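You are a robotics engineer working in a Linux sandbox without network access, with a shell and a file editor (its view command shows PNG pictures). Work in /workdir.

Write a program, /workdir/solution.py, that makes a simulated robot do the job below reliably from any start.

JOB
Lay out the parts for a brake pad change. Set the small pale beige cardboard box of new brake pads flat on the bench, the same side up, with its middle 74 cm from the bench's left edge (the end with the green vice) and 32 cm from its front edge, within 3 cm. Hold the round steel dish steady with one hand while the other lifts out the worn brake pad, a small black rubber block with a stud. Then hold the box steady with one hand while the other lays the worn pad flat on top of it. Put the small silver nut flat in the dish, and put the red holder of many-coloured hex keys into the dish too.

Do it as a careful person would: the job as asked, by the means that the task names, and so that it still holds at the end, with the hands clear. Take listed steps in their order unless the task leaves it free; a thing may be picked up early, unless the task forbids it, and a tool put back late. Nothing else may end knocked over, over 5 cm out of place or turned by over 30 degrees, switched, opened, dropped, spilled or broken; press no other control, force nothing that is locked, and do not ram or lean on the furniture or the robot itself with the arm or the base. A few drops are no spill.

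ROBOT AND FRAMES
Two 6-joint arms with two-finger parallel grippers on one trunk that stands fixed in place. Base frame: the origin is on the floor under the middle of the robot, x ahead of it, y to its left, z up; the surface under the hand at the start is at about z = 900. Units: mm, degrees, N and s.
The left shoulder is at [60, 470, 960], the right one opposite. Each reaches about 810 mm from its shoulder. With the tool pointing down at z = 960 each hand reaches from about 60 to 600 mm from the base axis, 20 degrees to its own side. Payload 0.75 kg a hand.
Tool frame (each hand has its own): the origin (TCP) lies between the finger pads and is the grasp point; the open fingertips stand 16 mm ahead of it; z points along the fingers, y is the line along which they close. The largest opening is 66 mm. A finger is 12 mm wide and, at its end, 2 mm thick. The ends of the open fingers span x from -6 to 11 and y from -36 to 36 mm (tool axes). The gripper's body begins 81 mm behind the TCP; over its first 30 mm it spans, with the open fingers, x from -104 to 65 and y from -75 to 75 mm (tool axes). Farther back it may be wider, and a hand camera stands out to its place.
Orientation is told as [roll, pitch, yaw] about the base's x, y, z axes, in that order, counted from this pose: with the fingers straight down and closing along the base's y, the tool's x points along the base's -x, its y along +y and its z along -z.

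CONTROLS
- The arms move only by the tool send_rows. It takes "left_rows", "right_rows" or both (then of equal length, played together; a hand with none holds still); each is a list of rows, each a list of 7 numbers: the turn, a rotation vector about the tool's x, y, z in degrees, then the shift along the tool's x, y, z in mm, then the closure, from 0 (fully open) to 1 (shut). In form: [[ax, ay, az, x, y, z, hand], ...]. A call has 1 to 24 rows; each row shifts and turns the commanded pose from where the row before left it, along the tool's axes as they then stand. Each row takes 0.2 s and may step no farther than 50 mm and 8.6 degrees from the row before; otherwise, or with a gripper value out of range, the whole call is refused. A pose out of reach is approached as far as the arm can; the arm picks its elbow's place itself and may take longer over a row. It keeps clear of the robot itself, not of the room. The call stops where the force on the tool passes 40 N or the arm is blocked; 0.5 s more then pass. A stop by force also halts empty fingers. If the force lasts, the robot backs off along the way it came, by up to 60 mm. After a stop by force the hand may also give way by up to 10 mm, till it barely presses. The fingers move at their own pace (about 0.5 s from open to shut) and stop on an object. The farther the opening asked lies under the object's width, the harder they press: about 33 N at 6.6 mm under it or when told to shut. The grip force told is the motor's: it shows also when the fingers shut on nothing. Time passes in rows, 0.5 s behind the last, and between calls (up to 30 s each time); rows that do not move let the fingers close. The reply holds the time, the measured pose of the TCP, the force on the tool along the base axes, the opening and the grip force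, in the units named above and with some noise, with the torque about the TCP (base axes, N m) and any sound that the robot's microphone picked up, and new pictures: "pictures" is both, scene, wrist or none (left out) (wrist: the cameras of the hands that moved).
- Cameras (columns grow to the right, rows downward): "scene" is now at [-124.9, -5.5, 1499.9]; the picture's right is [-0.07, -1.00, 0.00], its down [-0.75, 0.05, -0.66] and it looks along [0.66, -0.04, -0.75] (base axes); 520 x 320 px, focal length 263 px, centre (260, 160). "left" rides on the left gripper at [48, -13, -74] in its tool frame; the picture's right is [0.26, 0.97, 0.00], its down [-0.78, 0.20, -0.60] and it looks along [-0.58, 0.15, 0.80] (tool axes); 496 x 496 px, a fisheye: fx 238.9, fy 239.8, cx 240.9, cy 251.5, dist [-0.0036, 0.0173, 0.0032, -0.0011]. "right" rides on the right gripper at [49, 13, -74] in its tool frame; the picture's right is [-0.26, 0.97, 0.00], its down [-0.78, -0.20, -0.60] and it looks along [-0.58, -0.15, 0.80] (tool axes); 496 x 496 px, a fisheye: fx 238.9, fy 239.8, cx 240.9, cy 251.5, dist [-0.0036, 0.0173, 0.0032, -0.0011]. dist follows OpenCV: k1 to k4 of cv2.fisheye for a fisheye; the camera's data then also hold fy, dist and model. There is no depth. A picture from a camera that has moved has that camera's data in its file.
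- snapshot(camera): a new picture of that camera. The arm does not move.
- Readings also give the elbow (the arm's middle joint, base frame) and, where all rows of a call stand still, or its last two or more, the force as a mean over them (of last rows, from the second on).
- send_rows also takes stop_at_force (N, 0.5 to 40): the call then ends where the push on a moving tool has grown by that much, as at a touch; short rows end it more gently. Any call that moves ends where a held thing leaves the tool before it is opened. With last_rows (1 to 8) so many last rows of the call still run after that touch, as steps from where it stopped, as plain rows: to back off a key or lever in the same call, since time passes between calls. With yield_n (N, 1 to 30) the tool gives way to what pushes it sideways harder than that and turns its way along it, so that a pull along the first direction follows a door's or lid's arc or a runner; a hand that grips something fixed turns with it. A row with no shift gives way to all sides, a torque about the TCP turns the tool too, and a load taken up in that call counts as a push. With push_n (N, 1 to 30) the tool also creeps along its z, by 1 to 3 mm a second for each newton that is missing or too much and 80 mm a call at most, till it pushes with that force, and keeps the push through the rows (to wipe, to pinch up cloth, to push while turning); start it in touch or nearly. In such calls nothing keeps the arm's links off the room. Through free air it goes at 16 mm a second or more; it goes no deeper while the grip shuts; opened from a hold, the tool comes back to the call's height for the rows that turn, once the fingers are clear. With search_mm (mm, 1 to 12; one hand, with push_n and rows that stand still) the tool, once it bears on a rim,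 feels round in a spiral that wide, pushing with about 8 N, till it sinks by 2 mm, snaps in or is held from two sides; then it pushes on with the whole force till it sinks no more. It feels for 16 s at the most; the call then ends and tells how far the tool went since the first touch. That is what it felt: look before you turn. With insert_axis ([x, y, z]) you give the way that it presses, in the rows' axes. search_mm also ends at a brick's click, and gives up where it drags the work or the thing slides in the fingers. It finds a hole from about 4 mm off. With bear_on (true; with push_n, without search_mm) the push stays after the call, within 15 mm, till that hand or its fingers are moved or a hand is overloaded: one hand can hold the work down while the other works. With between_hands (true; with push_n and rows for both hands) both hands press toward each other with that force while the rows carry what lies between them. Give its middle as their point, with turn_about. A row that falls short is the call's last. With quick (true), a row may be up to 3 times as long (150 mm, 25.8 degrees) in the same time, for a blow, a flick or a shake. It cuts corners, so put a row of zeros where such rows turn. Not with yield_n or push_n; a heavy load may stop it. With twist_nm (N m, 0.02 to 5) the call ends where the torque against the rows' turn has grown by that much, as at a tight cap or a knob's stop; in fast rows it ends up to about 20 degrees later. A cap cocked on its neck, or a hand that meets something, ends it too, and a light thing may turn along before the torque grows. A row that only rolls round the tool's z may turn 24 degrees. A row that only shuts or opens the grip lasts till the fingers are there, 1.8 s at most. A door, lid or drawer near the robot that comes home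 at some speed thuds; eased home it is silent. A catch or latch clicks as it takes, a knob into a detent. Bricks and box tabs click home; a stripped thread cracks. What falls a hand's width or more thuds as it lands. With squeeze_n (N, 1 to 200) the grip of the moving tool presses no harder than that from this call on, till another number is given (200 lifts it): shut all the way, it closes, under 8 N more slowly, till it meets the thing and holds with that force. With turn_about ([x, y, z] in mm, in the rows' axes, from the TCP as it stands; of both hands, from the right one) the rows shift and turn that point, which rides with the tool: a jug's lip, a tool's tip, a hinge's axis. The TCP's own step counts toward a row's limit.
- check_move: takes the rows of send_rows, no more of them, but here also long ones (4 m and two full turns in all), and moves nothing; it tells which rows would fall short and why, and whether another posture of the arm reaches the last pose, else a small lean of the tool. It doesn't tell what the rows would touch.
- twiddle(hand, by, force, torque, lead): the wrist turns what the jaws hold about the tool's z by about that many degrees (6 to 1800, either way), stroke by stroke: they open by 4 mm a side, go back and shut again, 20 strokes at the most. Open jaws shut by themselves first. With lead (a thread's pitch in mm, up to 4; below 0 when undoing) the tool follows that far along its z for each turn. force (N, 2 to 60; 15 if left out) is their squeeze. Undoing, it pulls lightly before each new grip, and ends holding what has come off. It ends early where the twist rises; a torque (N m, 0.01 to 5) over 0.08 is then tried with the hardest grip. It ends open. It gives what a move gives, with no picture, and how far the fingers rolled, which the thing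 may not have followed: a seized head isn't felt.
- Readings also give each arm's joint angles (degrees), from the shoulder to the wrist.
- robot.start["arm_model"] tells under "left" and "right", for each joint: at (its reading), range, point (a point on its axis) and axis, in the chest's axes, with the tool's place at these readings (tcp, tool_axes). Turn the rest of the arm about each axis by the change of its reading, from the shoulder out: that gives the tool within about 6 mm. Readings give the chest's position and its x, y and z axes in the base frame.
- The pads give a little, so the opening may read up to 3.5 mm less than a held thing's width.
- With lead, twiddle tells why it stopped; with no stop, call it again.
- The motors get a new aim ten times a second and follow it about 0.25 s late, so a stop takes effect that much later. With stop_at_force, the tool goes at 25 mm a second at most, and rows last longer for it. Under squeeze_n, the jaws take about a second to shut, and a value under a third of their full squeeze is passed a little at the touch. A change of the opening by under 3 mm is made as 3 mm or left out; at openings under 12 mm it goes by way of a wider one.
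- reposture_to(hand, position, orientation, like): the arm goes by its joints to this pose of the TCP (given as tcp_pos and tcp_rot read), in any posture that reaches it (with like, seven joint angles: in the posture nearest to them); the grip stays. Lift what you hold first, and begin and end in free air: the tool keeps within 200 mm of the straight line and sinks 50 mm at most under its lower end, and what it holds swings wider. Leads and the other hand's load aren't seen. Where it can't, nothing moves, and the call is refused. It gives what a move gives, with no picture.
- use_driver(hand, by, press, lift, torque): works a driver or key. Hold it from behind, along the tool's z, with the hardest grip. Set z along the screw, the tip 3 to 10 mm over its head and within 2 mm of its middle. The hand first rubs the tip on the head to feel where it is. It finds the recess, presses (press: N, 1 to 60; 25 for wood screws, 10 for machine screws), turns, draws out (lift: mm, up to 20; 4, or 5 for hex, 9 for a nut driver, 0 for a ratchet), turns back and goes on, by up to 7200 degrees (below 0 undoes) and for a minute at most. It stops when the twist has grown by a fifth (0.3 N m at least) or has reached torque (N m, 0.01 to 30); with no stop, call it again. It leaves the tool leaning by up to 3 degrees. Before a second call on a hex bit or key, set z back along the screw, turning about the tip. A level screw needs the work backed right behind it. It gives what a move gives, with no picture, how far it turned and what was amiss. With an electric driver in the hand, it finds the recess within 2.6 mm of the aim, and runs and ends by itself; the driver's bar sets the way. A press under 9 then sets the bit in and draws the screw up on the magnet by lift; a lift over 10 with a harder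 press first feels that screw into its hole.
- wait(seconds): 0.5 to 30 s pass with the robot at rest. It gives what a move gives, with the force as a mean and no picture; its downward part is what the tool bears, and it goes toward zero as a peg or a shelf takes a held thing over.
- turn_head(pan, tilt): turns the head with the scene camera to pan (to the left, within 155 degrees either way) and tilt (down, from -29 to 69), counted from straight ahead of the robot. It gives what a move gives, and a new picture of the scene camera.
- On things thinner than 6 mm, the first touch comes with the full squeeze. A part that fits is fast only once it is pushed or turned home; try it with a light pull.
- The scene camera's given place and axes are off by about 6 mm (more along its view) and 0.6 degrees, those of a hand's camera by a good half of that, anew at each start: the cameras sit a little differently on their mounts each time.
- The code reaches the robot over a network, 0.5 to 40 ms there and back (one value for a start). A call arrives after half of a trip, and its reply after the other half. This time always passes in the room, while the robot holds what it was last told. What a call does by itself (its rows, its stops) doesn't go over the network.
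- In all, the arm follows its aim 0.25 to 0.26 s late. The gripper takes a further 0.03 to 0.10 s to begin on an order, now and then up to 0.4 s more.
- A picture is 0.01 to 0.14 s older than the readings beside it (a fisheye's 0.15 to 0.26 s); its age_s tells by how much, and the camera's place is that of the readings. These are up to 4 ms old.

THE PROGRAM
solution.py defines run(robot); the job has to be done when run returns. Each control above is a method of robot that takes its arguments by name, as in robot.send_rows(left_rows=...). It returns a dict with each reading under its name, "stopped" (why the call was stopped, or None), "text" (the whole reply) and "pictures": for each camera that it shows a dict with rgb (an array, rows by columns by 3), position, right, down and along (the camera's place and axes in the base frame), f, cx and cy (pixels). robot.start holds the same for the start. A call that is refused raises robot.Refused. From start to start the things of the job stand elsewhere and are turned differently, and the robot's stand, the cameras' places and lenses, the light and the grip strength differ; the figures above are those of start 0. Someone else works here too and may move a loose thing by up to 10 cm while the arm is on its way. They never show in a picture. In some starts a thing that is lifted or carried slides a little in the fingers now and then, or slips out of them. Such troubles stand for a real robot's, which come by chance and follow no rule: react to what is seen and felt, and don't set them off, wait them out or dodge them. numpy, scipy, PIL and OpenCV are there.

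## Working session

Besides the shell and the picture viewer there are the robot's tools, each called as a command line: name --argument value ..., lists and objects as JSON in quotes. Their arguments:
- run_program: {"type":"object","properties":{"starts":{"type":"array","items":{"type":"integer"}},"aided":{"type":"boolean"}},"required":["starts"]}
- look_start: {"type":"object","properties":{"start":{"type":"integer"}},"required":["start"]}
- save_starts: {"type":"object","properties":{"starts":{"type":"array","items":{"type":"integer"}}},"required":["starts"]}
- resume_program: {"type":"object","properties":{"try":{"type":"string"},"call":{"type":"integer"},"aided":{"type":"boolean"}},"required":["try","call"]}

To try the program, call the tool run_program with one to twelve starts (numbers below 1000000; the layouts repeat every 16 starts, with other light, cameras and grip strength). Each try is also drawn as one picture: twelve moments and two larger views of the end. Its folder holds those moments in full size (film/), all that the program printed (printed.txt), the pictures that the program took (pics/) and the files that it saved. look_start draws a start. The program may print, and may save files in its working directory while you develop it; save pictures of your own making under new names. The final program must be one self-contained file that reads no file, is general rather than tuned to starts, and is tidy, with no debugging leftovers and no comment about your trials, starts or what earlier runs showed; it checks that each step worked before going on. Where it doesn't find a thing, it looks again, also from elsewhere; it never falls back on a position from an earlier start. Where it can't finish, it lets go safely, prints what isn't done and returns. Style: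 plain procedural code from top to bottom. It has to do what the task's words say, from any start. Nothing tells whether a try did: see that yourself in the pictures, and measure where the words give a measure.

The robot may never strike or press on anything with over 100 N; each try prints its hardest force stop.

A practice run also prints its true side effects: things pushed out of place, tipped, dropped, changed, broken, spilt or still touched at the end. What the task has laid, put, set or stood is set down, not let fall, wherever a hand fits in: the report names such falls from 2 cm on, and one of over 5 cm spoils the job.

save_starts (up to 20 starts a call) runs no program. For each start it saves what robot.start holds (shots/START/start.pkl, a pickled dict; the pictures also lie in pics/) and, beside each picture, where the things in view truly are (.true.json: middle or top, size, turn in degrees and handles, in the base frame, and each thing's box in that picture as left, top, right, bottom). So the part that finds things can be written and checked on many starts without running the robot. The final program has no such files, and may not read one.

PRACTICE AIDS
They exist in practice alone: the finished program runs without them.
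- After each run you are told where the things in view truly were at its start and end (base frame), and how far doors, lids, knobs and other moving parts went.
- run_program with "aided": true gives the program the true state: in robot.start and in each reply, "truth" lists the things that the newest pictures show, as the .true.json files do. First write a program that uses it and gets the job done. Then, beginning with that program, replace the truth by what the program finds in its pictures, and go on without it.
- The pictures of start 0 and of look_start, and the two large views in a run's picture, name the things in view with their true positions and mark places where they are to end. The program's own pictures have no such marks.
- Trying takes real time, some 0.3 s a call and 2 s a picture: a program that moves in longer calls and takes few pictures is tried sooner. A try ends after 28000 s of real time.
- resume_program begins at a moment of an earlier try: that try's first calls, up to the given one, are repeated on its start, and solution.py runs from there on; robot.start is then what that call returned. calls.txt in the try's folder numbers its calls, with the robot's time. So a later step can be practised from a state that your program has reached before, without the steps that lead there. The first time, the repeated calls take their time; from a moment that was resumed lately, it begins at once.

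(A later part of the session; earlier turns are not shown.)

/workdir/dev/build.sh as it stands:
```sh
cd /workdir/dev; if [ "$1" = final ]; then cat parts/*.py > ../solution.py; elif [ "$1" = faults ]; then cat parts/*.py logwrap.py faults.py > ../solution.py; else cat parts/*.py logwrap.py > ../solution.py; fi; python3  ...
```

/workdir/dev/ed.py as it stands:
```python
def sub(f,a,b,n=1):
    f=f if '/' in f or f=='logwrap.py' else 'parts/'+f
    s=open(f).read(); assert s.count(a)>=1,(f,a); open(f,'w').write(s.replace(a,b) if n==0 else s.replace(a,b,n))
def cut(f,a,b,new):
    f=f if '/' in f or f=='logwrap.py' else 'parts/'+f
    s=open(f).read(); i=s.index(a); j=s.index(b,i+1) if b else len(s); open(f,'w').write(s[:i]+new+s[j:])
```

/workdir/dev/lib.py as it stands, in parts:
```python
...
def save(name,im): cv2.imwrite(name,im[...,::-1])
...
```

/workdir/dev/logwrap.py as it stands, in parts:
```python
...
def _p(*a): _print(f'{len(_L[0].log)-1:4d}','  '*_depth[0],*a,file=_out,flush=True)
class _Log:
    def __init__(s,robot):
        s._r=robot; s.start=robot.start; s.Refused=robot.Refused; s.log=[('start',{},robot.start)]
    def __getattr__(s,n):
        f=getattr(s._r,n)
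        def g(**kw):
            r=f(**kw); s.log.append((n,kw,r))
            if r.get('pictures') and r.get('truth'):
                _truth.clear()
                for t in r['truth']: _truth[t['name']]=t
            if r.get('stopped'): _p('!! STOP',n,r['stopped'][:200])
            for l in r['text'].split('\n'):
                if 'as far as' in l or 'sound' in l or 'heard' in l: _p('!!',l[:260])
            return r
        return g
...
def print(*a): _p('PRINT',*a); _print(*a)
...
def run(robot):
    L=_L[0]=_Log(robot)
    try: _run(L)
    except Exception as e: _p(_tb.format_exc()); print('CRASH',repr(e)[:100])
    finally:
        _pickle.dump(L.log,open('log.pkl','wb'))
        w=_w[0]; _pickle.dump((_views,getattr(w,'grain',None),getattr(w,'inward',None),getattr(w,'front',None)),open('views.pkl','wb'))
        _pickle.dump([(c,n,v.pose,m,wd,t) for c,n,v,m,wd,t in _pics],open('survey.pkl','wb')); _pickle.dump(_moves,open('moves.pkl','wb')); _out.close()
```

run_program --starts '[100,101,102,103,104,105,106,107,108,109,110,111]'

```text
start 100: the program ran to its end; ended at 351 s after 169 calls; force stops 0; side effects: none; picture: runs/020_start100/film.png
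truly, at the start (base frame, mm): brake pad box middle [486.0, 219.0, 916.0], turned -90.0 degrees; service bench top top [680.0, -100.0, 900.0], turned -90.0 degrees; steel parts dish middle [420.0, -20.0, 921.0], turned -90.0 degrees; worn brake block middle [430.0, -20.0, 919.0], turned -90.0 degrees; nut middle [312.0, 210.0, 904.0], turned 53.0 degrees; hex key set middle [510.0, -174.0, 914.0], turned -65.0 degrees
truly, at the end (base frame, mm): brake pad box middle [556.0, 59.0, 916.0], turned -79.0 degrees; service bench top top [680.0, -100.0, 900.0], turned -90.0 degrees; steel parts dish middle [421.0, -20.0, 921.0], turned -89.0 degrees; worn brake block middle [568.0, 40.0, 937.0], turned -120.0 degrees; nut middle [444.0, -56.0, 918.0], turned 61.0 degrees; hex key set middle [425.0, -19.0, 928.0], turned -165.0 degrees; sponge middle [350.0, -500.0, 916.0]; bolt middle [350.0, -600.0, 909.0], turned -90.0 degrees; inflator chuck middle [577.0, -385.0, 911.0], turned 90.0 degrees; small sprocket middle [580.0, 430.0, 901.0], turned -90.0 degrees; axle nut spanner middle [573.0, -514.0, 903.0], turned -28.0 degrees; gauge zero key middle [675.0, -427.0, 1087.0], slid to -0.0 (shut 0.0, open 2.0); large sprocket middle [600.0, 540.0, 901.0], turned -90.0 degrees; inflator hose middle [655.0, -285.0, 907.0]; bearing block middle [690.0, 540.0, 928.0], turned -90.0 degrees; chain guard plate middle [570.0, -741.0, 906.0], turned -90.0 degrees
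truly, parts that move: gauge zero key slides from 0 (shut) to 2 (open) mm: -0 at the start, -0 to -0 on the way, -0 at the end; vice jaw slides from 0 (shut) to 70 (open) mm: 44 at the start, 44 to 44 on the way, 44 at the end; cleaner time dial turns from -50 (shut) to 50 (open) degrees: -50 at the start, -50 to -50 on the way, -50 at the end; cleaner start key slides from 0 (shut) to 2 (open) mm: -0 at the start, -0 to -0 on the way, -0 at the end; inflator start key slides from 0 (shut) to 2 (open) mm: -0 at the start, -0 to -0 on the way, -0 at the end; inflator minus key slides from 0 (shut) to 2 (open) mm: -0 at the start, -0 to -0 on the way, -0 at the end; inflator plus key slides from 0 (shut) to 2 (open) mm: -0 at the start, -0 to -0 on the way, -0 at the end; gauge feeler slides from -4 (shut) to 4 (open) mm: 0.4 at the start, 0.4 to 0.4 on the way, 0.4 at the end
All parts are laid out.

start 101: the program ran to its end; ended at 337 s after 167 calls; force stops 0; side effects: none; picture: runs/020_start101/film.png
truly, at the start (base frame, mm): brake pad box middle [470.0, 136.0, 916.0], turned -90.0 degrees; service bench top top [680.0, -100.0, 900.0], turned -90.0 degrees; steel parts dish middle [420.0, -20.0, 921.0], turned -90.0 degrees; worn brake block middle [430.0, -20.0, 919.0], turned -90.0 degrees; nut middle [274.0, 102.0, 904.0], turned 11.0 degrees; hex key set middle [496.0, -220.0, 914.0], turned -78.0 degrees; sponge middle [350.0, -500.0, 916.0]; inflator chuck middle [577.0, -386.0, 911.0], turned 90.0 degrees; inflator hose middle [655.0, -285.0, 907.0]
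truly, at the end (base frame, mm): brake pad box middle [555.0, 56.0, 916.0], turned -78.0 degrees; service bench top top [680.0, -100.0, 900.0], turned -90.0 degrees; steel parts dish middle [418.0, -20.0, 921.0], turned -92.0 degrees; worn brake block middle [565.0, 37.0, 937.0], turned -120.0 degrees; nut middle [440.0, -59.0, 918.0], turned 0.0 degrees; hex key set middle [416.0, -20.0, 928.0], turned -175.0 degrees; sponge middle [350.0, -500.0, 916.0]; bolt middle [350.0, -600.0, 909.0], turned -90.0 degrees; inflator chuck middle [577.0, -386.0, 911.0], turned 90.0 degrees; small sprocket middle [580.0, 430.0, 901.0], turned -90.0 degrees; axle nut spanner middle [573.0, -514.0, 903.0], turned -28.0 degrees; gauge zero key middle [675.0, -427.0, 1087.0], slid to -0.0 (shut 0.0, open 2.0); large sprocket middle [600.0, 540.0, 901.0], turned -90.0 degrees; inflator hose middle [655.0, -285.0, 907.0]; bearing block middle [690.0, 540.0, 928.0], turned -90.0 degrees; chain guard plate middle [570.0, -741.0, 906.0], turned -90.0 degrees
truly, parts that move: gauge zero key slides from 0 (shut) to 2 (open) mm: -0 at the start, -0 to -0 on the way, -0 at the end; vice jaw slides from 0 (shut) to 70 (open) mm: 44 at the start, 44 to 44 on the way, 44 at the end; cleaner time dial turns from -50 (shut) to 50 (open) degrees: -50 at the start, -50 to -50 on the way, -50 at the end; cleaner start key slides from 0 (shut) to 2 (open) mm: -0 at the start, -0 to -0 on the way, -0 at the end; inflator start key slides from 0 (shut) to 2 (open) mm: -0 at the start, -0 to -0 on the way, -0 at the end; inflator plus key slides from 0 (shut) to 2 (open) mm: -0 at the start, -0 to -0 on the way, -0 at the end; inflator minus key slides from 0 (shut) to 2 (open) mm: -0 at the start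, -0 to -0 on the way, -0 at the end; spare drill battery release button slides from 0 (shut) to 3 (open) mm: -0 at the start, -0 to -0 on the way, -0 at the end
All parts are laid out.

start 102: the program ran to its end; ended at 346 s after 172 calls; force stops 0; side effects: none; picture: runs/020_start102/film.png
truly, at the start (base frame, mm): brake pad box middle [414.0, 165.0, 916.0], turned -90.0 degrees; service bench top top [680.0, -100.0, 900.0], turned -90.0 degrees; steel parts dish middle [420.0, -20.0, 921.0], turned -90.0 degrees; worn brake block middle [430.0, -20.0, 919.0], turned -90.0 degrees; nut middle [311.0, 150.0, 904.0], turned 141.0 degrees; hex key set middle [495.0, -208.0, 914.0], turned -16.0 degrees
truly, at the end (base frame, mm): brake pad box middle [557.0, 51.0, 916.0], turned -79.0 degrees; service bench top top [680.0, -100.0, 900.0], turned -90.0 degrees; steel parts dish middle [419.0, -19.0, 921.0], turned -90.0 degrees; worn brake block middle [574.0, 39.0, 937.0], turned -110.0 degrees; nut middle [440.0, -57.0, 918.0], turned 120.0 degrees; hex key set middle [421.0, -18.0, 928.0], turned 8.0 degrees; sponge middle [350.0, -500.0, 916.0]; bolt middle [350.0, -600.0, 909.0], turned -90.0 degrees; inflator chuck middle [577.0, -386.0, 911.0], turned 90.0 degrees; small sprocket middle [580.0, 430.0, 901.0], turned -90.0 degrees; axle nut spanner middle [573.0, -514.0, 903.0], turned -28.0 degrees; gauge zero key middle [675.0, -427.0, 1087.0], slid to -0.0 (shut 0.0, open 2.0); large sprocket middle [600.0, 540.0, 901.0], turned -90.0 degrees; inflator hose middle [655.0, -285.0, 907.0]; bearing block middle [690.0, 540.0, 928.0], turned -90.0 degrees
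truly, parts that move: gauge zero key slides from 0 (shut) to 2 (open) mm: -0 at the start, -0 to -0 on the way, -0 at the end; vice jaw slides from 0 (shut) to 70 (open) mm: 44 at the start, 44 to 44 on the way, 44 at the end; vice handle turns from 0 (shut) to 6300 (open) degrees: 3960 at the start, 3960 to 3960 on the way, 3960 at the end; cleaner start key slides from 0 (shut) to 2 (open) mm: -0 at the start, -0 to -0 on the way, -0 at the end; cleaner time dial turns from -50 (shut) to 50 (open) degrees: -50 at the start, -50 to -50 on the way, -50 at the end; cleaner lid turns from 0 (shut) to 100 (open) degrees: -0 at the start, -0 to -0 on the way, -0 at the end; inflator plus key slides from 0 (shut) to 2 (open) mm: -0 at the start, -0 to -0 on the way, -0 at the end; inflator start key slides from 0 (shut) to 2 (open) mm: -0 at the start, -0 to -0 on the way, -0 at the end
All parts are laid out.

start 103: the program ran to its end; ended at 338 s after 167 calls; force stops 0; side effects: none; picture: runs/020_start103/film.png
truly, at the start (base frame, mm): brake pad box middle [418.0, 176.0, 916.0], turned -90.0 degrees; service bench top top [680.0, -100.0, 900.0], turned -90.0 degrees; steel parts dish middle [420.0, -20.0, 921.0], turned -90.0 degrees; worn brake block middle [430.0, -20.0, 919.0], turned -90.0 degrees; nut middle [368.0, 80.0, 904.0], turned 116.0 degrees; hex key set middle [511.0, -218.0, 914.0], turned 58.0 degrees; sponge middle [350.0, -500.0, 916.0]
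truly, at the end (base frame, mm): brake pad box middle [554.0, 55.0, 916.0], turned -79.0 degrees; service bench top top [680.0, -100.0, 900.0], turned -90.0 degrees; steel parts dish middle [423.0, -18.0, 921.0], turned -88.0 degrees; worn brake block middle [564.0, 36.0, 937.0], turned -114.0 degrees; nut middle [447.0, -57.0, 918.0], turned 121.0 degrees; hex key set middle [420.0, -18.0, 928.0], turned 11.0 degrees; sponge middle [350.0, -500.0, 916.0]; bolt middle [350.0, -600.0, 909.0], turned -90.0 degrees; small sprocket middle [580.0, 430.0, 901.0], turned -90.0 degrees; inflator chuck middle [577.0, -385.0, 911.0], turned 90.0 degrees; axle nut spanner middle [573.0, -514.0, 903.0], turned -28.0 degrees; large sprocket middle [600.0, 540.0, 901.0], turned -90.0 degrees; gauge zero key middle [675.0, -427.0, 1087.0], slid to -0.0 (shut 0.0, open 2.0); bearing block middle [690.0, 540.0, 928.0], turned -90.0 degrees; inflator hose middle [655.0, -285.0, 907.0]; chain guard plate middle [570.0, -741.0, 906.0], turned -90.0 degrees
truly, parts that move: gauge zero key slides from 0 (shut) to 2 (open) mm: -0 at the start, -0 to -0 on the way, -0 at the end; vice jaw slides from 0 (shut) to 70 (open) mm: 44 at the start, 44 to 44 on the way, 44 at the end; cleaner start key slides from 0 (shut) to 2 (open) mm: -0 at the start, -0 to -0 on the way, -0 at the end; cleaner time dial turns from -50 (shut) to 50 (open) degrees: -50 at the start, -50 to -50 on the way, -50 at the end; inflator start key slides from 0 (shut) to 2 (open) mm: -0 at the start, -0 to -0 on the way, -0 at the end; inflator plus key slides from 0 (shut) to 2 (open) mm: -0 at the start, -0 to -0 on the way, -0 at the end; inflator minus key slides from 0 (shut) to 2 (open) mm: -0 at the start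, -0 to -0 on the way, -0 at the end; spare drill battery release button slides from 0 (shut) to 3 (open) mm: -0 at the start, -0 to -0 on the way, -0 at the end
All parts are laid out.

start 104: the program ran to its end; ended at 446 s after 220 calls; force stops 3, the hardest at 40 N; side effects: none; picture: runs/020_start104/film.png
truly, at the start (base frame, mm): brake pad box middle [482.0, 218.0, 916.0], turned -90.0 degrees; service bench top top [680.0, -200.0, 900.0], turned -90.0 degrees; steel parts dish middle [420.0, -120.0, 921.0], turned -90.0 degrees; worn brake block middle [430.0, -120.0, 919.0], turned -90.0 degrees; nut middle [382.0, 19.0, 904.0], turned 32.0 degrees; hex key set middle [543.0, -199.0, 914.0], turned -99.0 degrees; small sprocket middle [580.0, 330.0, 901.0], turned -90.0 degrees
truly, at the end (base frame, mm): brake pad box middle [554.0, -40.0, 916.0], turned -62.0 degrees; service bench top top [680.0, -200.0, 900.0], turned -90.0 degrees; steel parts dish middle [412.0, -119.0, 921.0], turned -92.0 degrees; worn brake block middle [571.0, -59.0, 937.0], turned -106.0 degrees; nut middle [391.0, -85.0, 918.0], turned 75.0 degrees; hex key set middle [410.0, -118.0, 928.0], turned 174.0 degrees; sponge middle [350.0, -600.0, 916.0]; bolt middle [350.0, -700.0, 909.0], turned -90.0 degrees; inflator chuck middle [577.0, -486.0, 911.0], turned 90.0 degrees; small sprocket middle [580.0, 330.0, 901.0], turned -90.0 degrees; large sprocket middle [600.0, 440.0, 901.0], turned -90.0 degrees; axle nut spanner middle [573.0, -614.0, 903.0], turned -28.0 degrees; gauge zero key middle [675.0, -527.0, 1087.0], slid to -0.0 (shut 0.0, open 2.0); inflator hose middle [655.0, -385.0, 907.0]; bearing block middle [690.0, 440.0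, 928.0], turned -90.0 degrees
truly, parts that move: vice jaw slides from 0 (shut) to 70 (open) mm: 44 at the start, 44 to 44 on the way, 44 at the end; vice handle turns from 0 (shut) to 6300 (open) degrees: 3960 at the start, 3960 to 3960 on the way, 3960 at the end; cleaner start key slides from 0 (shut) to 2 (open) mm: -0 at the start, -0 to -0 on the way, -0 at the end; cleaner time dial turns from -50 (shut) to 50 (open) degrees: -50 at the start, -50 to -50 on the way, -50 at the end; inflator plus key slides from 0 (shut) to 2 (open) mm: -0 at the start, -0 to -0 on the way, -0 at the end; inflator minus key slides from 0 (shut) to 2 (open) mm: -0 at the start, -0 to -0 on the way, -0 at the end; gauge zero key slides from 0 (shut) to 2 (open) mm: -0 at the start, -0 to -0 on the way, -0 at the end; inflator start key slides from 0 (shut) to 2 (open) mm: -0 at the start, -0 to -0 on the way, -0 at the end
The right arm is held up.
All parts are laid out.

start 105: the program ran to its end; ended at 375 s after 189 calls; force stops 0; side effects: none; picture: runs/020_start105/film.png
truly, at the start (base frame, mm): brake pad box middle [411.0, 129.0, 916.0], turned -90.0 degrees; service bench top top [680.0, -100.0, 900.0], turned -90.0 degrees; steel parts dish middle [420.0, -20.0, 921.0], turned -90.0 degrees; worn brake block middle [430.0, -20.0, 919.0], turned -90.0 degrees; nut middle [337.0, 190.0, 904.0], turned -145.0 degrees; hex key set middle [501.0, -251.0, 914.0], turned 131.0 degrees; small sprocket middle [580.0, 430.0, 901.0], turned -90.0 degrees; sponge middle [350.0, -500.0, 916.0]
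truly, at the end (base frame, mm): brake pad box middle [553.0, 54.0, 916.0], turned -80.0 degrees; service bench top top [680.0, -100.0, 900.0], turned -90.0 degrees; steel parts dish middle [417.0, -19.0, 921.0], turned -93.0 degrees; worn brake block middle [569.0, 35.0, 937.0], turned -122.0 degrees; nut middle [438.0, -49.0, 918.0], turned 180.0 degrees; hex key set middle [417.0, -20.0, 928.0], turned -169.0 degrees; sponge middle [350.0, -500.0, 916.0]; bolt middle [350.0, -600.0, 909.0], turned -90.0 degrees; inflator chuck middle [577.0, -386.0, 911.0], turned 90.0 degrees; small sprocket middle [580.0, 430.0, 901.0], turned -90.0 degrees; axle nut spanner middle [573.0, -514.0, 903.0], turned -28.0 degrees; gauge zero key middle [675.0, -427.0, 1087.0], slid to -0.0 (shut 0.0, open 2.0); large sprocket middle [600.0, 540.0, 901.0], turned -90.0 degrees; inflator hose middle [655.0, -285.0, 907.0]; bearing block middle [690.0, 540.0, 928.0], turned -90.0 degrees
truly, parts that move: gauge zero key slides from 0 (shut) to 2 (open) mm: -0 at the start, -0 to -0 on the way, -0 at the end; vice jaw slides from 0 (shut) to 70 (open) mm: 44 at the start, 44 to 44 on the way, 44 at the end; cleaner time dial turns from -50 (shut) to 50 (open) degrees: -50 at the start, -50 to -50 on the way, -50 at the end; cleaner start key slides from 0 (shut) to 2 (open) mm: -0 at the start, -0 to -0 on the way, -0 at the end; inflator plus key slides from 0 (shut) to 2 (open) mm: -0 at the start, -0 to -0 on the way, -0 at the end; inflator start key slides from 0 (shut) to 2 (open) mm: -0 at the start, -0 to -0 on the way, -0 at the end; inflator minus key slides from 0 (shut) to 2 (open) mm: -0 at the start, -0 to -0 on the way, -0 at the end; spare drill battery release button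 slides from 0 (shut) to 3 (open) mm: -0 at the start, -0 to -0 on the way, -0 at the end
The keys slipped out of the right hand.
All parts are laid out.

start 106: the program ran to its end; ended at 374 s after 185 calls; force stops 0; side effects: none; picture: runs/020_start106/film.png
truly, at the start (base frame, mm): brake pad box middle [400.0, 173.0, 916.0], turned -90.0 degrees; service bench top top [680.0, -100.0, 900.0], turned -90.0 degrees; steel parts dish middle [420.0, -20.0, 921.0], turned -90.0 degrees; worn brake block middle [430.0, -20.0, 919.0], turned -90.0 degrees; nut middle [458.0, 145.0, 904.0], turned -141.0 degrees; hex key set middle [508.0, -210.0, 914.0], turned 99.0 degrees
truly, at the end (base frame, mm): brake pad box middle [557.0, 56.0, 916.0], turned -81.0 degrees; service bench top top [680.0, -100.0, 900.0], turned -90.0 degrees; steel parts dish middle [420.0, -21.0, 921.0], turned -90.0 degrees; worn brake block middle [570.0, 34.0, 937.0], turned -120.0 degrees; nut middle [446.0, -65.0, 918.0], turned 179.0 degrees; hex key set middle [421.0, -22.0, 928.0], turned 65.0 degrees; sponge middle [350.0, -500.0, 916.0]; bolt middle [350.0, -600.0, 909.0], turned -90.0 degrees; inflator chuck middle [577.0, -385.0, 911.0], turned 90.0 degrees; small sprocket middle [580.0, 430.0, 901.0], turned -90.0 degrees; axle nut spanner middle [573.0, -514.0, 903.0], turned -28.0 degrees; gauge zero key middle [675.0, -427.0, 1087.0], slid to -0.0 (shut 0.0, open 2.0); large sprocket middle [600.0, 540.0, 901.0], turned -90.0 degrees; inflator hose middle [655.0, -285.0, 907.0]; bearing block middle [690.0, 540.0, 928.0], turned -90.0 degrees; chain guard plate middle [570.0, -741.0, 906.0], turned -90.0 degrees
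truly, parts that move: gauge zero key slides from 0 (shut) to 2 (open) mm: -0 at the start, -0 to -0 on the way, -0 at the end; vice jaw slides from 0 (shut) to 70 (open) mm: 44 at the start, 44 to 44 on the way, 44 at the end; cleaner time dial turns from -50 (shut) to 50 (open) degrees: -50 at the start, -50 to -50 on the way, -50 at the end; cleaner start key slides from 0 (shut) to 2 (open) mm: -0 at the start, -0 to -0 on the way, -0 at the end; inflator plus key slides from 0 (shut) to 2 (open) mm: -0 at the start, -0 to -0 on the way, -0 at the end; inflator start key slides from 0 (shut) to 2 (open) mm: -0 at the start, -0 to -0 on the way, -0 at the end; inflator minus key slides from 0 (shut) to 2 (open) mm: -0 at the start, -0 to -0 on the way, -0 at the end; spare drill battery release button slides from 0 (shut) to 3 (open) mm: -0 at the start, -0 to -0 on the way, -0 at the end
All parts are laid out.

start 107: the program ran to its end; ended at 361 s after 179 calls; force stops 0; side effects: none; picture: runs/020_start107/film.png
truly, at the start (base frame, mm): brake pad box middle [486.0, 216.0, 916.0], turned -90.0 degrees; service bench top top [680.0, -100.0, 900.0], turned -90.0 degrees; steel parts dish middle [420.0, -20.0, 921.0], turned -90.0 degrees; worn brake block middle [430.0, -20.0, 919.0], turned -90.0 degrees; nut middle [340.0, 190.0, 904.0], turned 170.0 degrees; hex key set middle [510.0, -130.0, 914.0], turned 0.0 degrees; large sprocket middle [600.0, 540.0, 901.0], turned -90.0 degrees; sponge middle [350.0, -500.0, 916.0]
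truly, at the end (base frame, mm): brake pad box middle [554.0, 54.0, 916.0], turned -81.0 degrees; service bench top top [680.0, -100.0, 900.0], turned -90.0 degrees; steel parts dish middle [420.0, -19.0, 921.0], turned -89.0 degrees; worn brake block middle [567.0, 36.0, 937.0], turned -120.0 degrees; nut middle [442.0, -58.0, 918.0], turned 157.0 degrees; hex key set middle [419.0, -19.0, 928.0], turned 0.0 degrees; sponge middle [350.0, -500.0, 916.0]; bolt middle [350.0, -600.0, 909.0], turned -90.0 degrees; inflator chuck middle [577.0, -386.0, 911.0], turned 90.0 degrees; small sprocket middle [580.0, 430.0, 901.0], turned -90.0 degrees; axle nut spanner middle [573.0, -514.0, 903.0], turned -28.0 degrees; gauge zero key middle [675.0, -427.0, 1087.0], slid to -0.0 (shut 0.0, open 2.0); large sprocket middle [600.0, 540.0, 901.0], turned -90.0 degrees; inflator hose middle [655.0, -285.0, 907.0]; bearing block middle [690.0, 540.0, 928.0], turned -90.0 degrees
truly, parts that move: gauge zero key slides from 0 (shut) to 2 (open) mm: -0 at the start, -0 to -0 on the way, -0 at the end; vice jaw slides from 0 (shut) to 70 (open) mm: 44 at the start, 44 to 44 on the way, 44 at the end; vice handle turns from 0 (shut) to 6300 (open) degrees: 3960 at the start, 3960 to 3960 on the way, 3960 at the end; cleaner time dial turns from -50 (shut) to 50 (open) degrees: -50 at the start, -50 to -50 on the way, -50 at the end; cleaner lid turns from 0 (shut) to 100 (open) degrees: -0 at the start, -0 to -0 on the way, -0 at the end; cleaner start key slides from 0 (shut) to 2 (open) mm: -0 at the start, -0 to -0 on the way, -0 at the end; inflator start key slides from 0 (shut) to 2 (open) mm: -0 at the start, -0 to -0 on the way, -0 at the end; inflator minus key slides from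 0 (shut) to 2 (open) mm: -0 at the start, -0 to -0 on the way, -0 at the end
All parts are laid out.

start 108: the program ran to its end; ended at 3383 s after 1490 calls; force stops 0; side effects: none; picture: runs/020_start108/film.png
truly, at the start (base frame, mm): brake pad box middle [424.0, 170.0, 916.0], turned -90.0 degrees; service bench top top [680.0, -100.0, 900.0], turned -90.0 degrees; steel parts dish middle [420.0, -20.0, 921.0], turned -90.0 degrees; worn brake block middle [430.0, -20.0, 919.0], turned -90.0 degrees; nut middle [487.0, 228.0, 904.0], turned 117.0 degrees; hex key set middle [502.0, -175.0, 914.0], turned -116.0 degrees; sponge middle [350.0, -500.0, 916.0]
truly, at the end (base frame, mm): brake pad box middle [623.0, -30.0, 916.0], turned -106.0 degrees; service bench top top [680.0, -100.0, 900.0], turned -90.0 degrees; steel parts dish middle [527.0, -11.0, 921.0], turned -81.0 degrees; worn brake block middle [472.0, -138.0, 905.0], turned -131.0 degrees; nut middle [487.0, 228.0, 904.0], turned 117.0 degrees; hex key set middle [502.0, -175.0, 914.0], turned -116.0 degrees; sponge middle [350.0, -500.0, 916.0]; bolt middle [350.0, -600.0, 909.0], turned -90.0 degrees; inflator chuck middle [577.0, -386.0, 911.0], turned 90.0 degrees; axle nut spanner middle [573.0, -514.0, 903.0], turned -28.0 degrees; small sprocket middle [580.0, 430.0, 901.0], turned -90.0 degrees; gauge zero key middle [675.0, -427.0, 1087.0], slid to -0.0 (shut 0.0, open 2.0); large sprocket middle [600.0, 540.0, 901.0], turned -90.0 degrees; inflator hose middle [655.0, -285.0, 907.0]; bearing block middle [690.0, 540.0, 928.0], turned -90.0 degrees; chain guard plate middle [570.0, -741.0, 906.0], turned -90.0 degrees
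truly, parts that move: gauge zero key slides from 0 (shut) to 2 (open) mm: -0 at the start, -0 to -0 on the way, -0 at the end; vice jaw slides from 0 (shut) to 70 (open) mm: 44 at the start, 44 to 44 on the way, 44 at the end; cleaner time dial turns from -50 (shut) to 50 (open) degrees: -50 at the start, -50 to -50 on the way, -50 at the end; cleaner start key slides from 0 (shut) to 2 (open) mm: -0 at the start, -0 to -0 on the way, -0 at the end; inflator start key slides from 0 (shut) to 2 (open) mm: -0 at the start, -0 to -0 on the way, -0 at the end; inflator plus key slides from 0 (shut) to 2 (open) mm: -0 at the start, -0 to -0 on the way, -0 at the end; inflator minus key slides from 0 (shut) to 2 (open) mm: -0 at the start, -0 to -0 on the way, -0 at the end; spare drill battery release button slides from 0 (shut) to 3 (open) mm: -0 at the start, -0 to -0 on the way, -0 at the end
The box could not be gripped.
The box could not be gripped.
The box could not be gripped.
The box could not be gripped.
The box could not be gripped.
The box could not be gripped.
The box could not be gripped.
The box could not be gripped.
The box could not be gripped.
The box could not be gripped.
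The box could not be gripped.
The box could not be gripped.
The box could not be gripped.
The box could not be gripped.
The box could not be gripped.
Not done: laying the worn pad on the box; putting the nut in the dish; putting the hex keys in the dish

start 109: the program ran to its end; ended at 340 s after 163 calls; force stops 0; side effects: none; picture: runs/020_start109/film.png
truly, at the start (base frame, mm): brake pad box middle [432.0, 218.0, 916.0], turned -90.0 degrees; service bench top top [680.0, -100.0, 900.0], turned -90.0 degrees; steel parts dish middle [420.0, -20.0, 921.0], turned -90.0 degrees; worn brake block middle [430.0, -20.0, 919.0], turned -90.0 degrees; nut middle [394.0, 80.0, 904.0], turned -114.0 degrees; hex key set middle [510.0, -130.0, 914.0], turned 0.0 degrees; sponge middle [350.0, -500.0, 916.0]
truly, at the end (base frame, mm): brake pad box middle [555.0, 59.0, 916.0], turned -82.0 degrees; service bench top top [680.0, -100.0, 900.0], turned -90.0 degrees; steel parts dish middle [422.0, -19.0, 921.0], turned -90.0 degrees; worn brake block middle [570.0, 43.0, 937.0], turned -114.0 degrees; nut middle [441.0, -57.0, 918.0], turned -120.0 degrees; hex key set middle [420.0, -20.0, 928.0], turned 0.0 degrees; sponge middle [350.0, -500.0, 916.0]; bolt middle [350.0, -600.0, 909.0], turned -90.0 degrees; inflator chuck middle [577.0, -386.0, 911.0], turned 90.0 degrees; small sprocket middle [580.0, 430.0, 901.0], turned -90.0 degrees; axle nut spanner middle [573.0, -514.0, 903.0], turned -28.0 degrees; gauge zero key middle [675.0, -427.0, 1087.0], slid to -0.0 (shut 0.0, open 2.0); large sprocket middle [600.0, 540.0, 901.0], turned -90.0 degrees; inflator hose middle [655.0, -285.0, 907.0]; bearing block middle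 [690.0, 540.0, 928.0], turned -90.0 degrees; chain guard plate middle [570.0, -741.0, 906.0], turned -90.0 degrees
truly, parts that move: gauge zero key slides from 0 (shut) to 2 (open) mm: -0 at the start, -0 to -0 on the way, -0 at the end; vice jaw slides from 0 (shut) to 70 (open) mm: 44 at the start, 44 to 44 on the way, 44 at the end; cleaner start key slides from 0 (shut) to 2 (open) mm: -0 at the start, -0 to -0 on the way, -0 at the end; cleaner time dial turns from -50 (shut) to 50 (open) degrees: -50 at the start, -50 to -50 on the way, -50 at the end; inflator start key slides from 0 (shut) to 2 (open) mm: -0 at the start, -0 to -0 on the way, -0 at the end; inflator plus key slides from 0 (shut) to 2 (open) mm: -0 at the start, -0 to -0 on the way, -0 at the end; inflator minus key slides from 0 (shut) to 2 (open) mm: -0 at the start, -0 to -0 on the way, -0 at the end; spare drill battery release button slides from 0 (shut) to 3 (open) mm: -0 at the start, -0 to -0 on the way, -0 at the end
All parts are laid out.

start 110: the program ran to its end; ended at 335 s after 164 calls; force stops 0; side effects: none; picture: runs/020_start110/film.png
truly, at the start (base frame, mm): brake pad box middle [480.0, 192.0, 916.0], turned -90.0 degrees; service bench top top [680.0, -50.0, 900.0], turned -90.0 degrees; steel parts dish middle [420.0, 30.0, 921.0], turned -90.0 degrees; worn brake block middle [430.0, 30.0, 919.0], turned -90.0 degrees; nut middle [429.0, 144.0, 904.0], turned -39.0 degrees; hex key set middle [510.0, -80.0, 914.0], turned 0.0 degrees; sponge middle [350.0, -450.0, 916.0]
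truly, at the end (base frame, mm): brake pad box middle [555.0, 103.0, 916.0], turned -89.0 degrees; service bench top top [680.0, -50.0, 900.0], turned -90.0 degrees; steel parts dish middle [422.0, 30.0, 921.0], turned -89.0 degrees; worn brake block middle [565.0, 72.0, 937.0], turned -125.0 degrees; nut middle [441.0, -5.0, 918.0], turned -41.0 degrees; hex key set middle [426.0, 35.0, 928.0], turned 59.0 degrees; sponge middle [350.0, -450.0, 916.0]; bolt middle [350.0, -550.0, 909.0], turned -90.0 degrees; axle nut spanner middle [573.0, -464.0, 903.0], turned -28.0 degrees; inflator chuck middle [577.0, -336.0, 911.0], turned 90.0 degrees; small sprocket middle [580.0, 480.0, 901.0], turned -90.0 degrees; gauge zero key middle [675.0, -377.0, 1087.0], slid to -0.0 (shut 0.0, open 2.0); large sprocket middle [600.0, 590.0, 901.0], turned -90.0 degrees; chain guard plate middle [570.0, -691.0, 906.0], turned -90.0 degrees; inflator hose middle [655.0, -235.0, 907.0]
truly, parts that move: gauge zero key slides from 0 (shut) to 2 (open) mm: -0 at the start, -0 to -0 on the way, -0 at the end; vice jaw slides from 0 (shut) to 70 (open) mm: 44 at the start, 44 to 44 on the way, 44 at the end; cleaner start key slides from 0 (shut) to 2 (open) mm: -0 at the start, -0 to -0 on the way, -0 at the end; vice handle turns from 0 (shut) to 6300 (open) degrees: 3960 at the start, 3960 to 3960 on the way, 3960 at the end; cleaner time dial turns from -50 (shut) to 50 (open) degrees: -50 at the start, -50 to -50 on the way, -50 at the end; inflator start key slides from 0 (shut) to 2 (open) mm: -0 at the start, -0 to -0 on the way, -0 at the end; inflator plus key slides from 0 (shut) to 2 (open) mm: -0 at the start, -0 to -0 on the way, -0 at the end; inflator minus key slides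 from 0 (shut) to 2 (open) mm: -0 at the start, -0 to -0 on the way, -0 at the end
All parts are laid out.

start 111: the program ran to its end; ended at 345 s after 168 calls; force stops 0; side effects: none; picture: runs/020_start111/film.png
truly, at the start (base frame, mm): brake pad box middle [380.0, 213.0, 916.0], turned -90.0 degrees; service bench top top [680.0, -100.0, 900.0], turned -90.0 degrees; steel parts dish middle [420.0, -20.0, 921.0], turned -90.0 degrees; worn brake block middle [430.0, -20.0, 919.0], turned -90.0 degrees; nut middle [512.0, 148.0, 904.0], turned 107.0 degrees; hex key set middle [510.0, -130.0, 914.0], turned 0.0 degrees
truly, at the end (base frame, mm): brake pad box middle [553.0, 59.0, 916.0], turned -75.0 degrees; service bench top top [680.0, -100.0, 900.0], turned -90.0 degrees; steel parts dish middle [418.0, -20.0, 921.0], turned -93.0 degrees; worn brake block middle [566.0, 40.0, 937.0], turned -110.0 degrees; nut middle [438.0, -55.0, 918.0], turned 59.0 degrees; hex key set middle [417.0, -20.0, 928.0], turned 10.0 degrees; sponge middle [350.0, -500.0, 916.0]; bolt middle [350.0, -600.0, 909.0], turned -90.0 degrees; inflator chuck middle [577.0, -386.0, 911.0], turned 90.0 degrees; small sprocket middle [580.0, 430.0, 901.0], turned -90.0 degrees; axle nut spanner middle [573.0, -514.0, 903.0], turned -28.0 degrees; large sprocket middle [600.0, 540.0, 901.0], turned -90.0 degrees; gauge zero key middle [675.0, -427.0, 1087.0], slid to -0.0 (shut 0.0, open 2.0); inflator hose middle [655.0, -285.0, 907.0]; bearing block middle [690.0, 540.0, 928.0], turned -90.0 degrees; chain guard plate middle [570.0, -741.0, 906.0], turned -90.0 degrees
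truly, parts that move: gauge zero key slides from 0 (shut) to 2 (open) mm: -0 at the start, -0 to -0 on the way, -0 at the end; vice jaw slides from 0 (shut) to 70 (open) mm: 44 at the start, 44 to 44 on the way, 44 at the end; vice handle turns from 0 (shut) to 6300 (open) degrees: 3960 at the start, 3960 to 3960 on the way, 3960 at the end; cleaner start key slides from 0 (shut) to 2 (open) mm: -0 at the start, -0 to -0 on the way, -0 at the end; cleaner time dial turns from -50 (shut) to 50 (open) degrees: -50 at the start, -50 to -50 on the way, -50 at the end; inflator plus key slides from 0 (shut) to 2 (open) mm: -0 at the start, -0 to -0 on the way, -0 at the end; inflator start key slides from 0 (shut) to 2 (open) mm: -0 at the start, -0 to -0 on the way, -0 at the end; inflator minus key slides from 0 (shut) to 2 (open) mm: -0 at the start, -0 to -0 on the way, -0 at the end
All parts are laid out.
```

View /workdir/runs/020_start108/film.png

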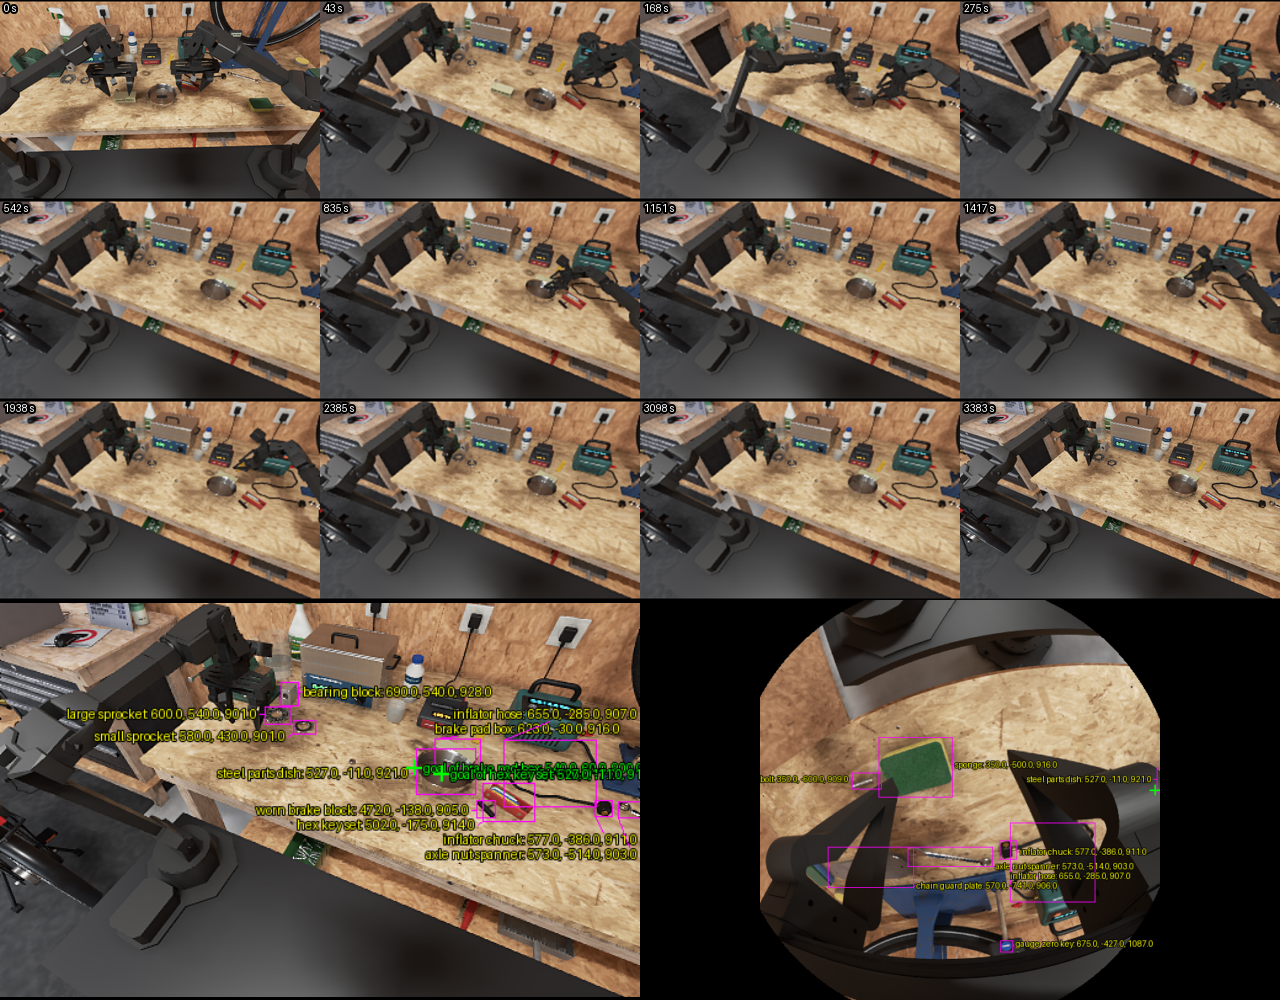

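```bash
cd /workdir/runs/020_start108; ls; ls pics | head -60 | tr '\n' ' '; sed -n 1,5p calls.txt | cut -c1-200
```

```text
calls.txt
film
film.png
pics
printed.txt
solution.py
000_left.json 000_left.png 000_right.json 000_right.png 000_scene.json 000_scene.png 004_scene.json 004_scene.png 005_scene.json 005_scene.png 008_left.json 008_left.png 012_left.json 012_left.png 016_left.json 016_left.png 019_left.json 019_left.png 024_right.json 024_right.png 028_right.json 028_right.png 032_right.json 032_right.png 037_left.json 037_left.png 040_left.json 040_left.png 044_left.json 044_left.png 050_left.json 050_left.png 055_left.json 055_left.png 059_left.json 059_left.png 075_left.json 075_left.png 082_left.json 082_left.png 087_left.json 087_left.png 090_left.json 090_left.png 1001_left.json 1001_left.png 1005_right.json 1005_right.png 1010_left.json 1010_left.png 1014_right.json 1014_right.png 1017_right.json 1017_right.png 101_right.json 101_right.png 1020_right.json 1020_right.png 1028_right.json 1028_right.png 1 4.3 s send_rows
2 8.6 s send_rows
3 9.7 s turn_head
4 11.0 s turn_head
5 13.6 s send_rows
```

```bash
cd /workdir/runs/020_start108; sed -n 56,135p calls.txt | awk '{printf "%s:%s:%s  ",$1,$2,substr($4,1,4)}'; echo; python3 - <<'EOF'
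import glob,json,re
from PIL import Image,ImageDraw
fs=sorted([f for f in glob.glob('pics/*.png') if 55<=int(f[5:].split('_')[0])<=150],key=lambda f:int(f[5:].split('_')[0]))
print([f[5:-4] for f in fs])
fs=fs[:16]
M=Image.new('RGB',(4*372,4*372))
for i,f in enumerate(fs):
    im=Image.open(f).convert('RGB').resize((372,372)); ImageDraw.Draw(im).text((4,4),f[5:-4],fill=(255,255,0)); M.paste(im,(i%4*372,i//4*372))
M.save('/tmp/m.png')
print(open(fs[0][:-4]+'.json').read()[:600])
EOF
```

```text
56:123.8:send  57:126.3:send  58:128.6:send  59:130.7:send  60:131.7:wait  61:131.7:snap  62:133.5:send  63:135.6:send  64:136.9:send  65:139.6:send  66:140.7:wait  67:140.7:snap  68:148.3:send  69:149.6:send  70:150.7:wait  71:150.7:snap  72:153.9:send  73:154.9:wait  74:154.9:snap  75:157.1:send  76:158.8:send  77:159.5:send  78:163.0:send  79:168.4:send  80:169.9:send  81:171.2:send  82:172.2:wait  83:172.2:snap  84:175.1:send  85:181.1:send  86:182.1:wait  87:182.1:snap  88:184.5:send  89:185.5:wait  90:185.5:snap  91:191.4:send  92:192.9:send  93:193.9:wait  94:193.9:snap  95:196.3:send  96:197.8:send  97:199.4:send  98:200.7:send  99:203.4:send  100:204.9:send  101:210.3:send  102:211.6:send  103:212.9:send  104:215.7:send  105:220.1:send  106:221.4:send  107:222.4:wait  108:222.4:snap  109:225.0:send  110:226.0:wait  111:226.0:snap  112:230.4:send  113:233.2:send  114:234.2:wait  115:234.2:snap  116:236.8:send  117:238.3:send  118:239.8:send  119:241.3:send  120:242.3:wait  121:242.3:snap  122:245.1:send  123:246.6:send  124:248.1:send  125:249.6:send  126:251.1:send  127:252.7:send  128:254.2:send  129:255.0:send  130:260.9:send  131:262.2:send  132:264.9:send  133:267.5:send  134:268.5:wait  135:268.5:snap  
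['055_left', '059_left', '075_left', '082_left', '087_left', '090_left', '101_right', '106_right', '109_right', '114_right', '130_left', '133_left', '138_left', '144_left']
{"position": [412.6, 253.5, 1016.4], "right": [0.9791, 0.1561, -0.1305], "down": [0.1718, -0.2916, 0.941], "along": [0.1088, -0.9438, -0.3123], "f": 238.9, "cx": 240.9, "cy": 251.5, "fy": 239.8, "dist": [-0.0036, 0.0173, 0.0032, -0.0011], "model": "fisheye", "age_s": 0.17}
```

View /tmp/m.png

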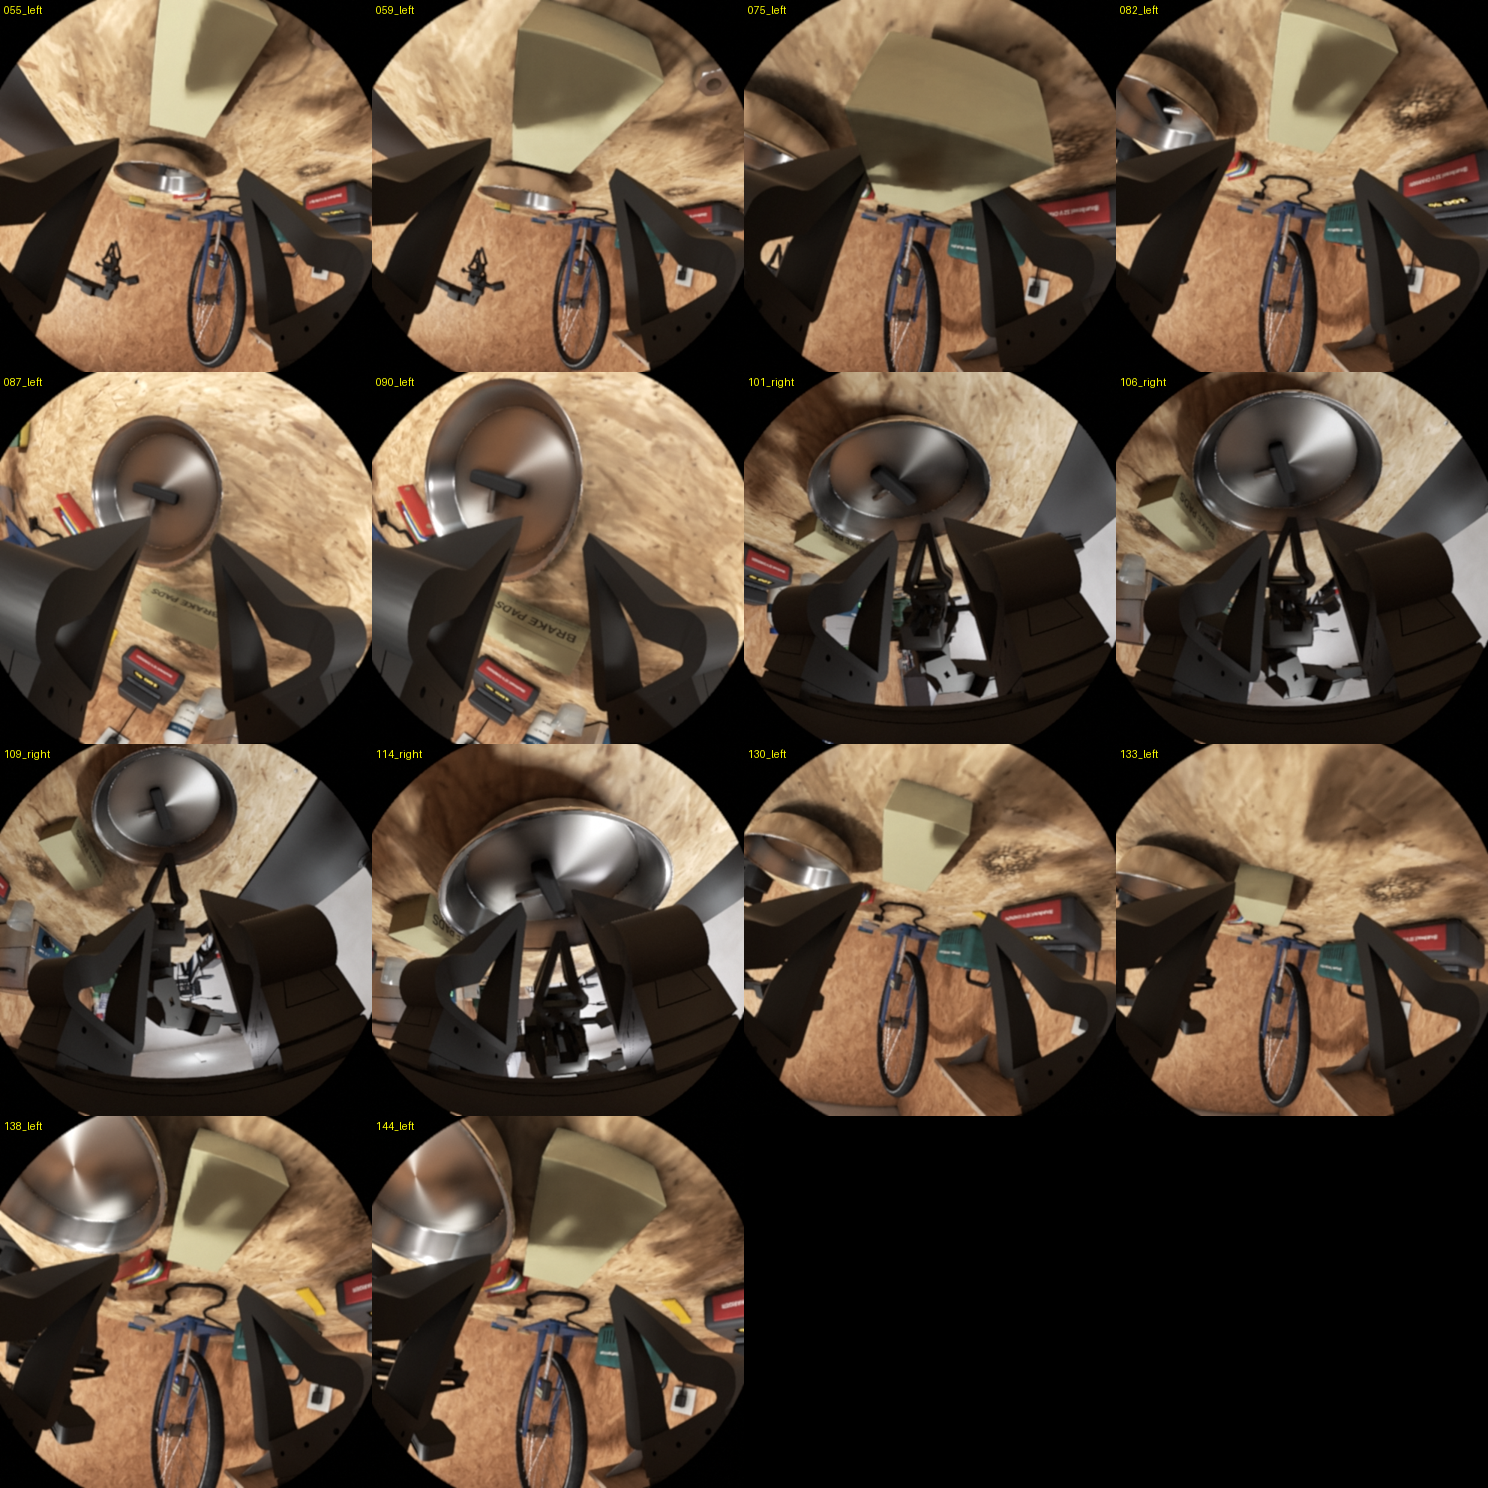

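```bash
cd /workdir/dev; cp ../solution.py final_v20.py; PYTHONPATH=. python3 - <<'EOF'
from ed import *
sub('logwrap.py',"            r=f(**kw); s.log.append((n,kw,r))\n","            if len(s.log)>_CAP: raise _Cap()\n            r=f(**kw); s.log.append((n,kw,r))\n")
sub('logwrap.py',"class _Log:","_CAP=200\nclass _Cap(BaseException): pass\nclass _Log:")
sub('logwrap.py',"    except Exception as e: _p(_tb","    except _Cap: print('CAPPED')\n    except Exception as e: _p(_tb")
EOF
sh build.sh
```

```text
1538 ../solution.py
```

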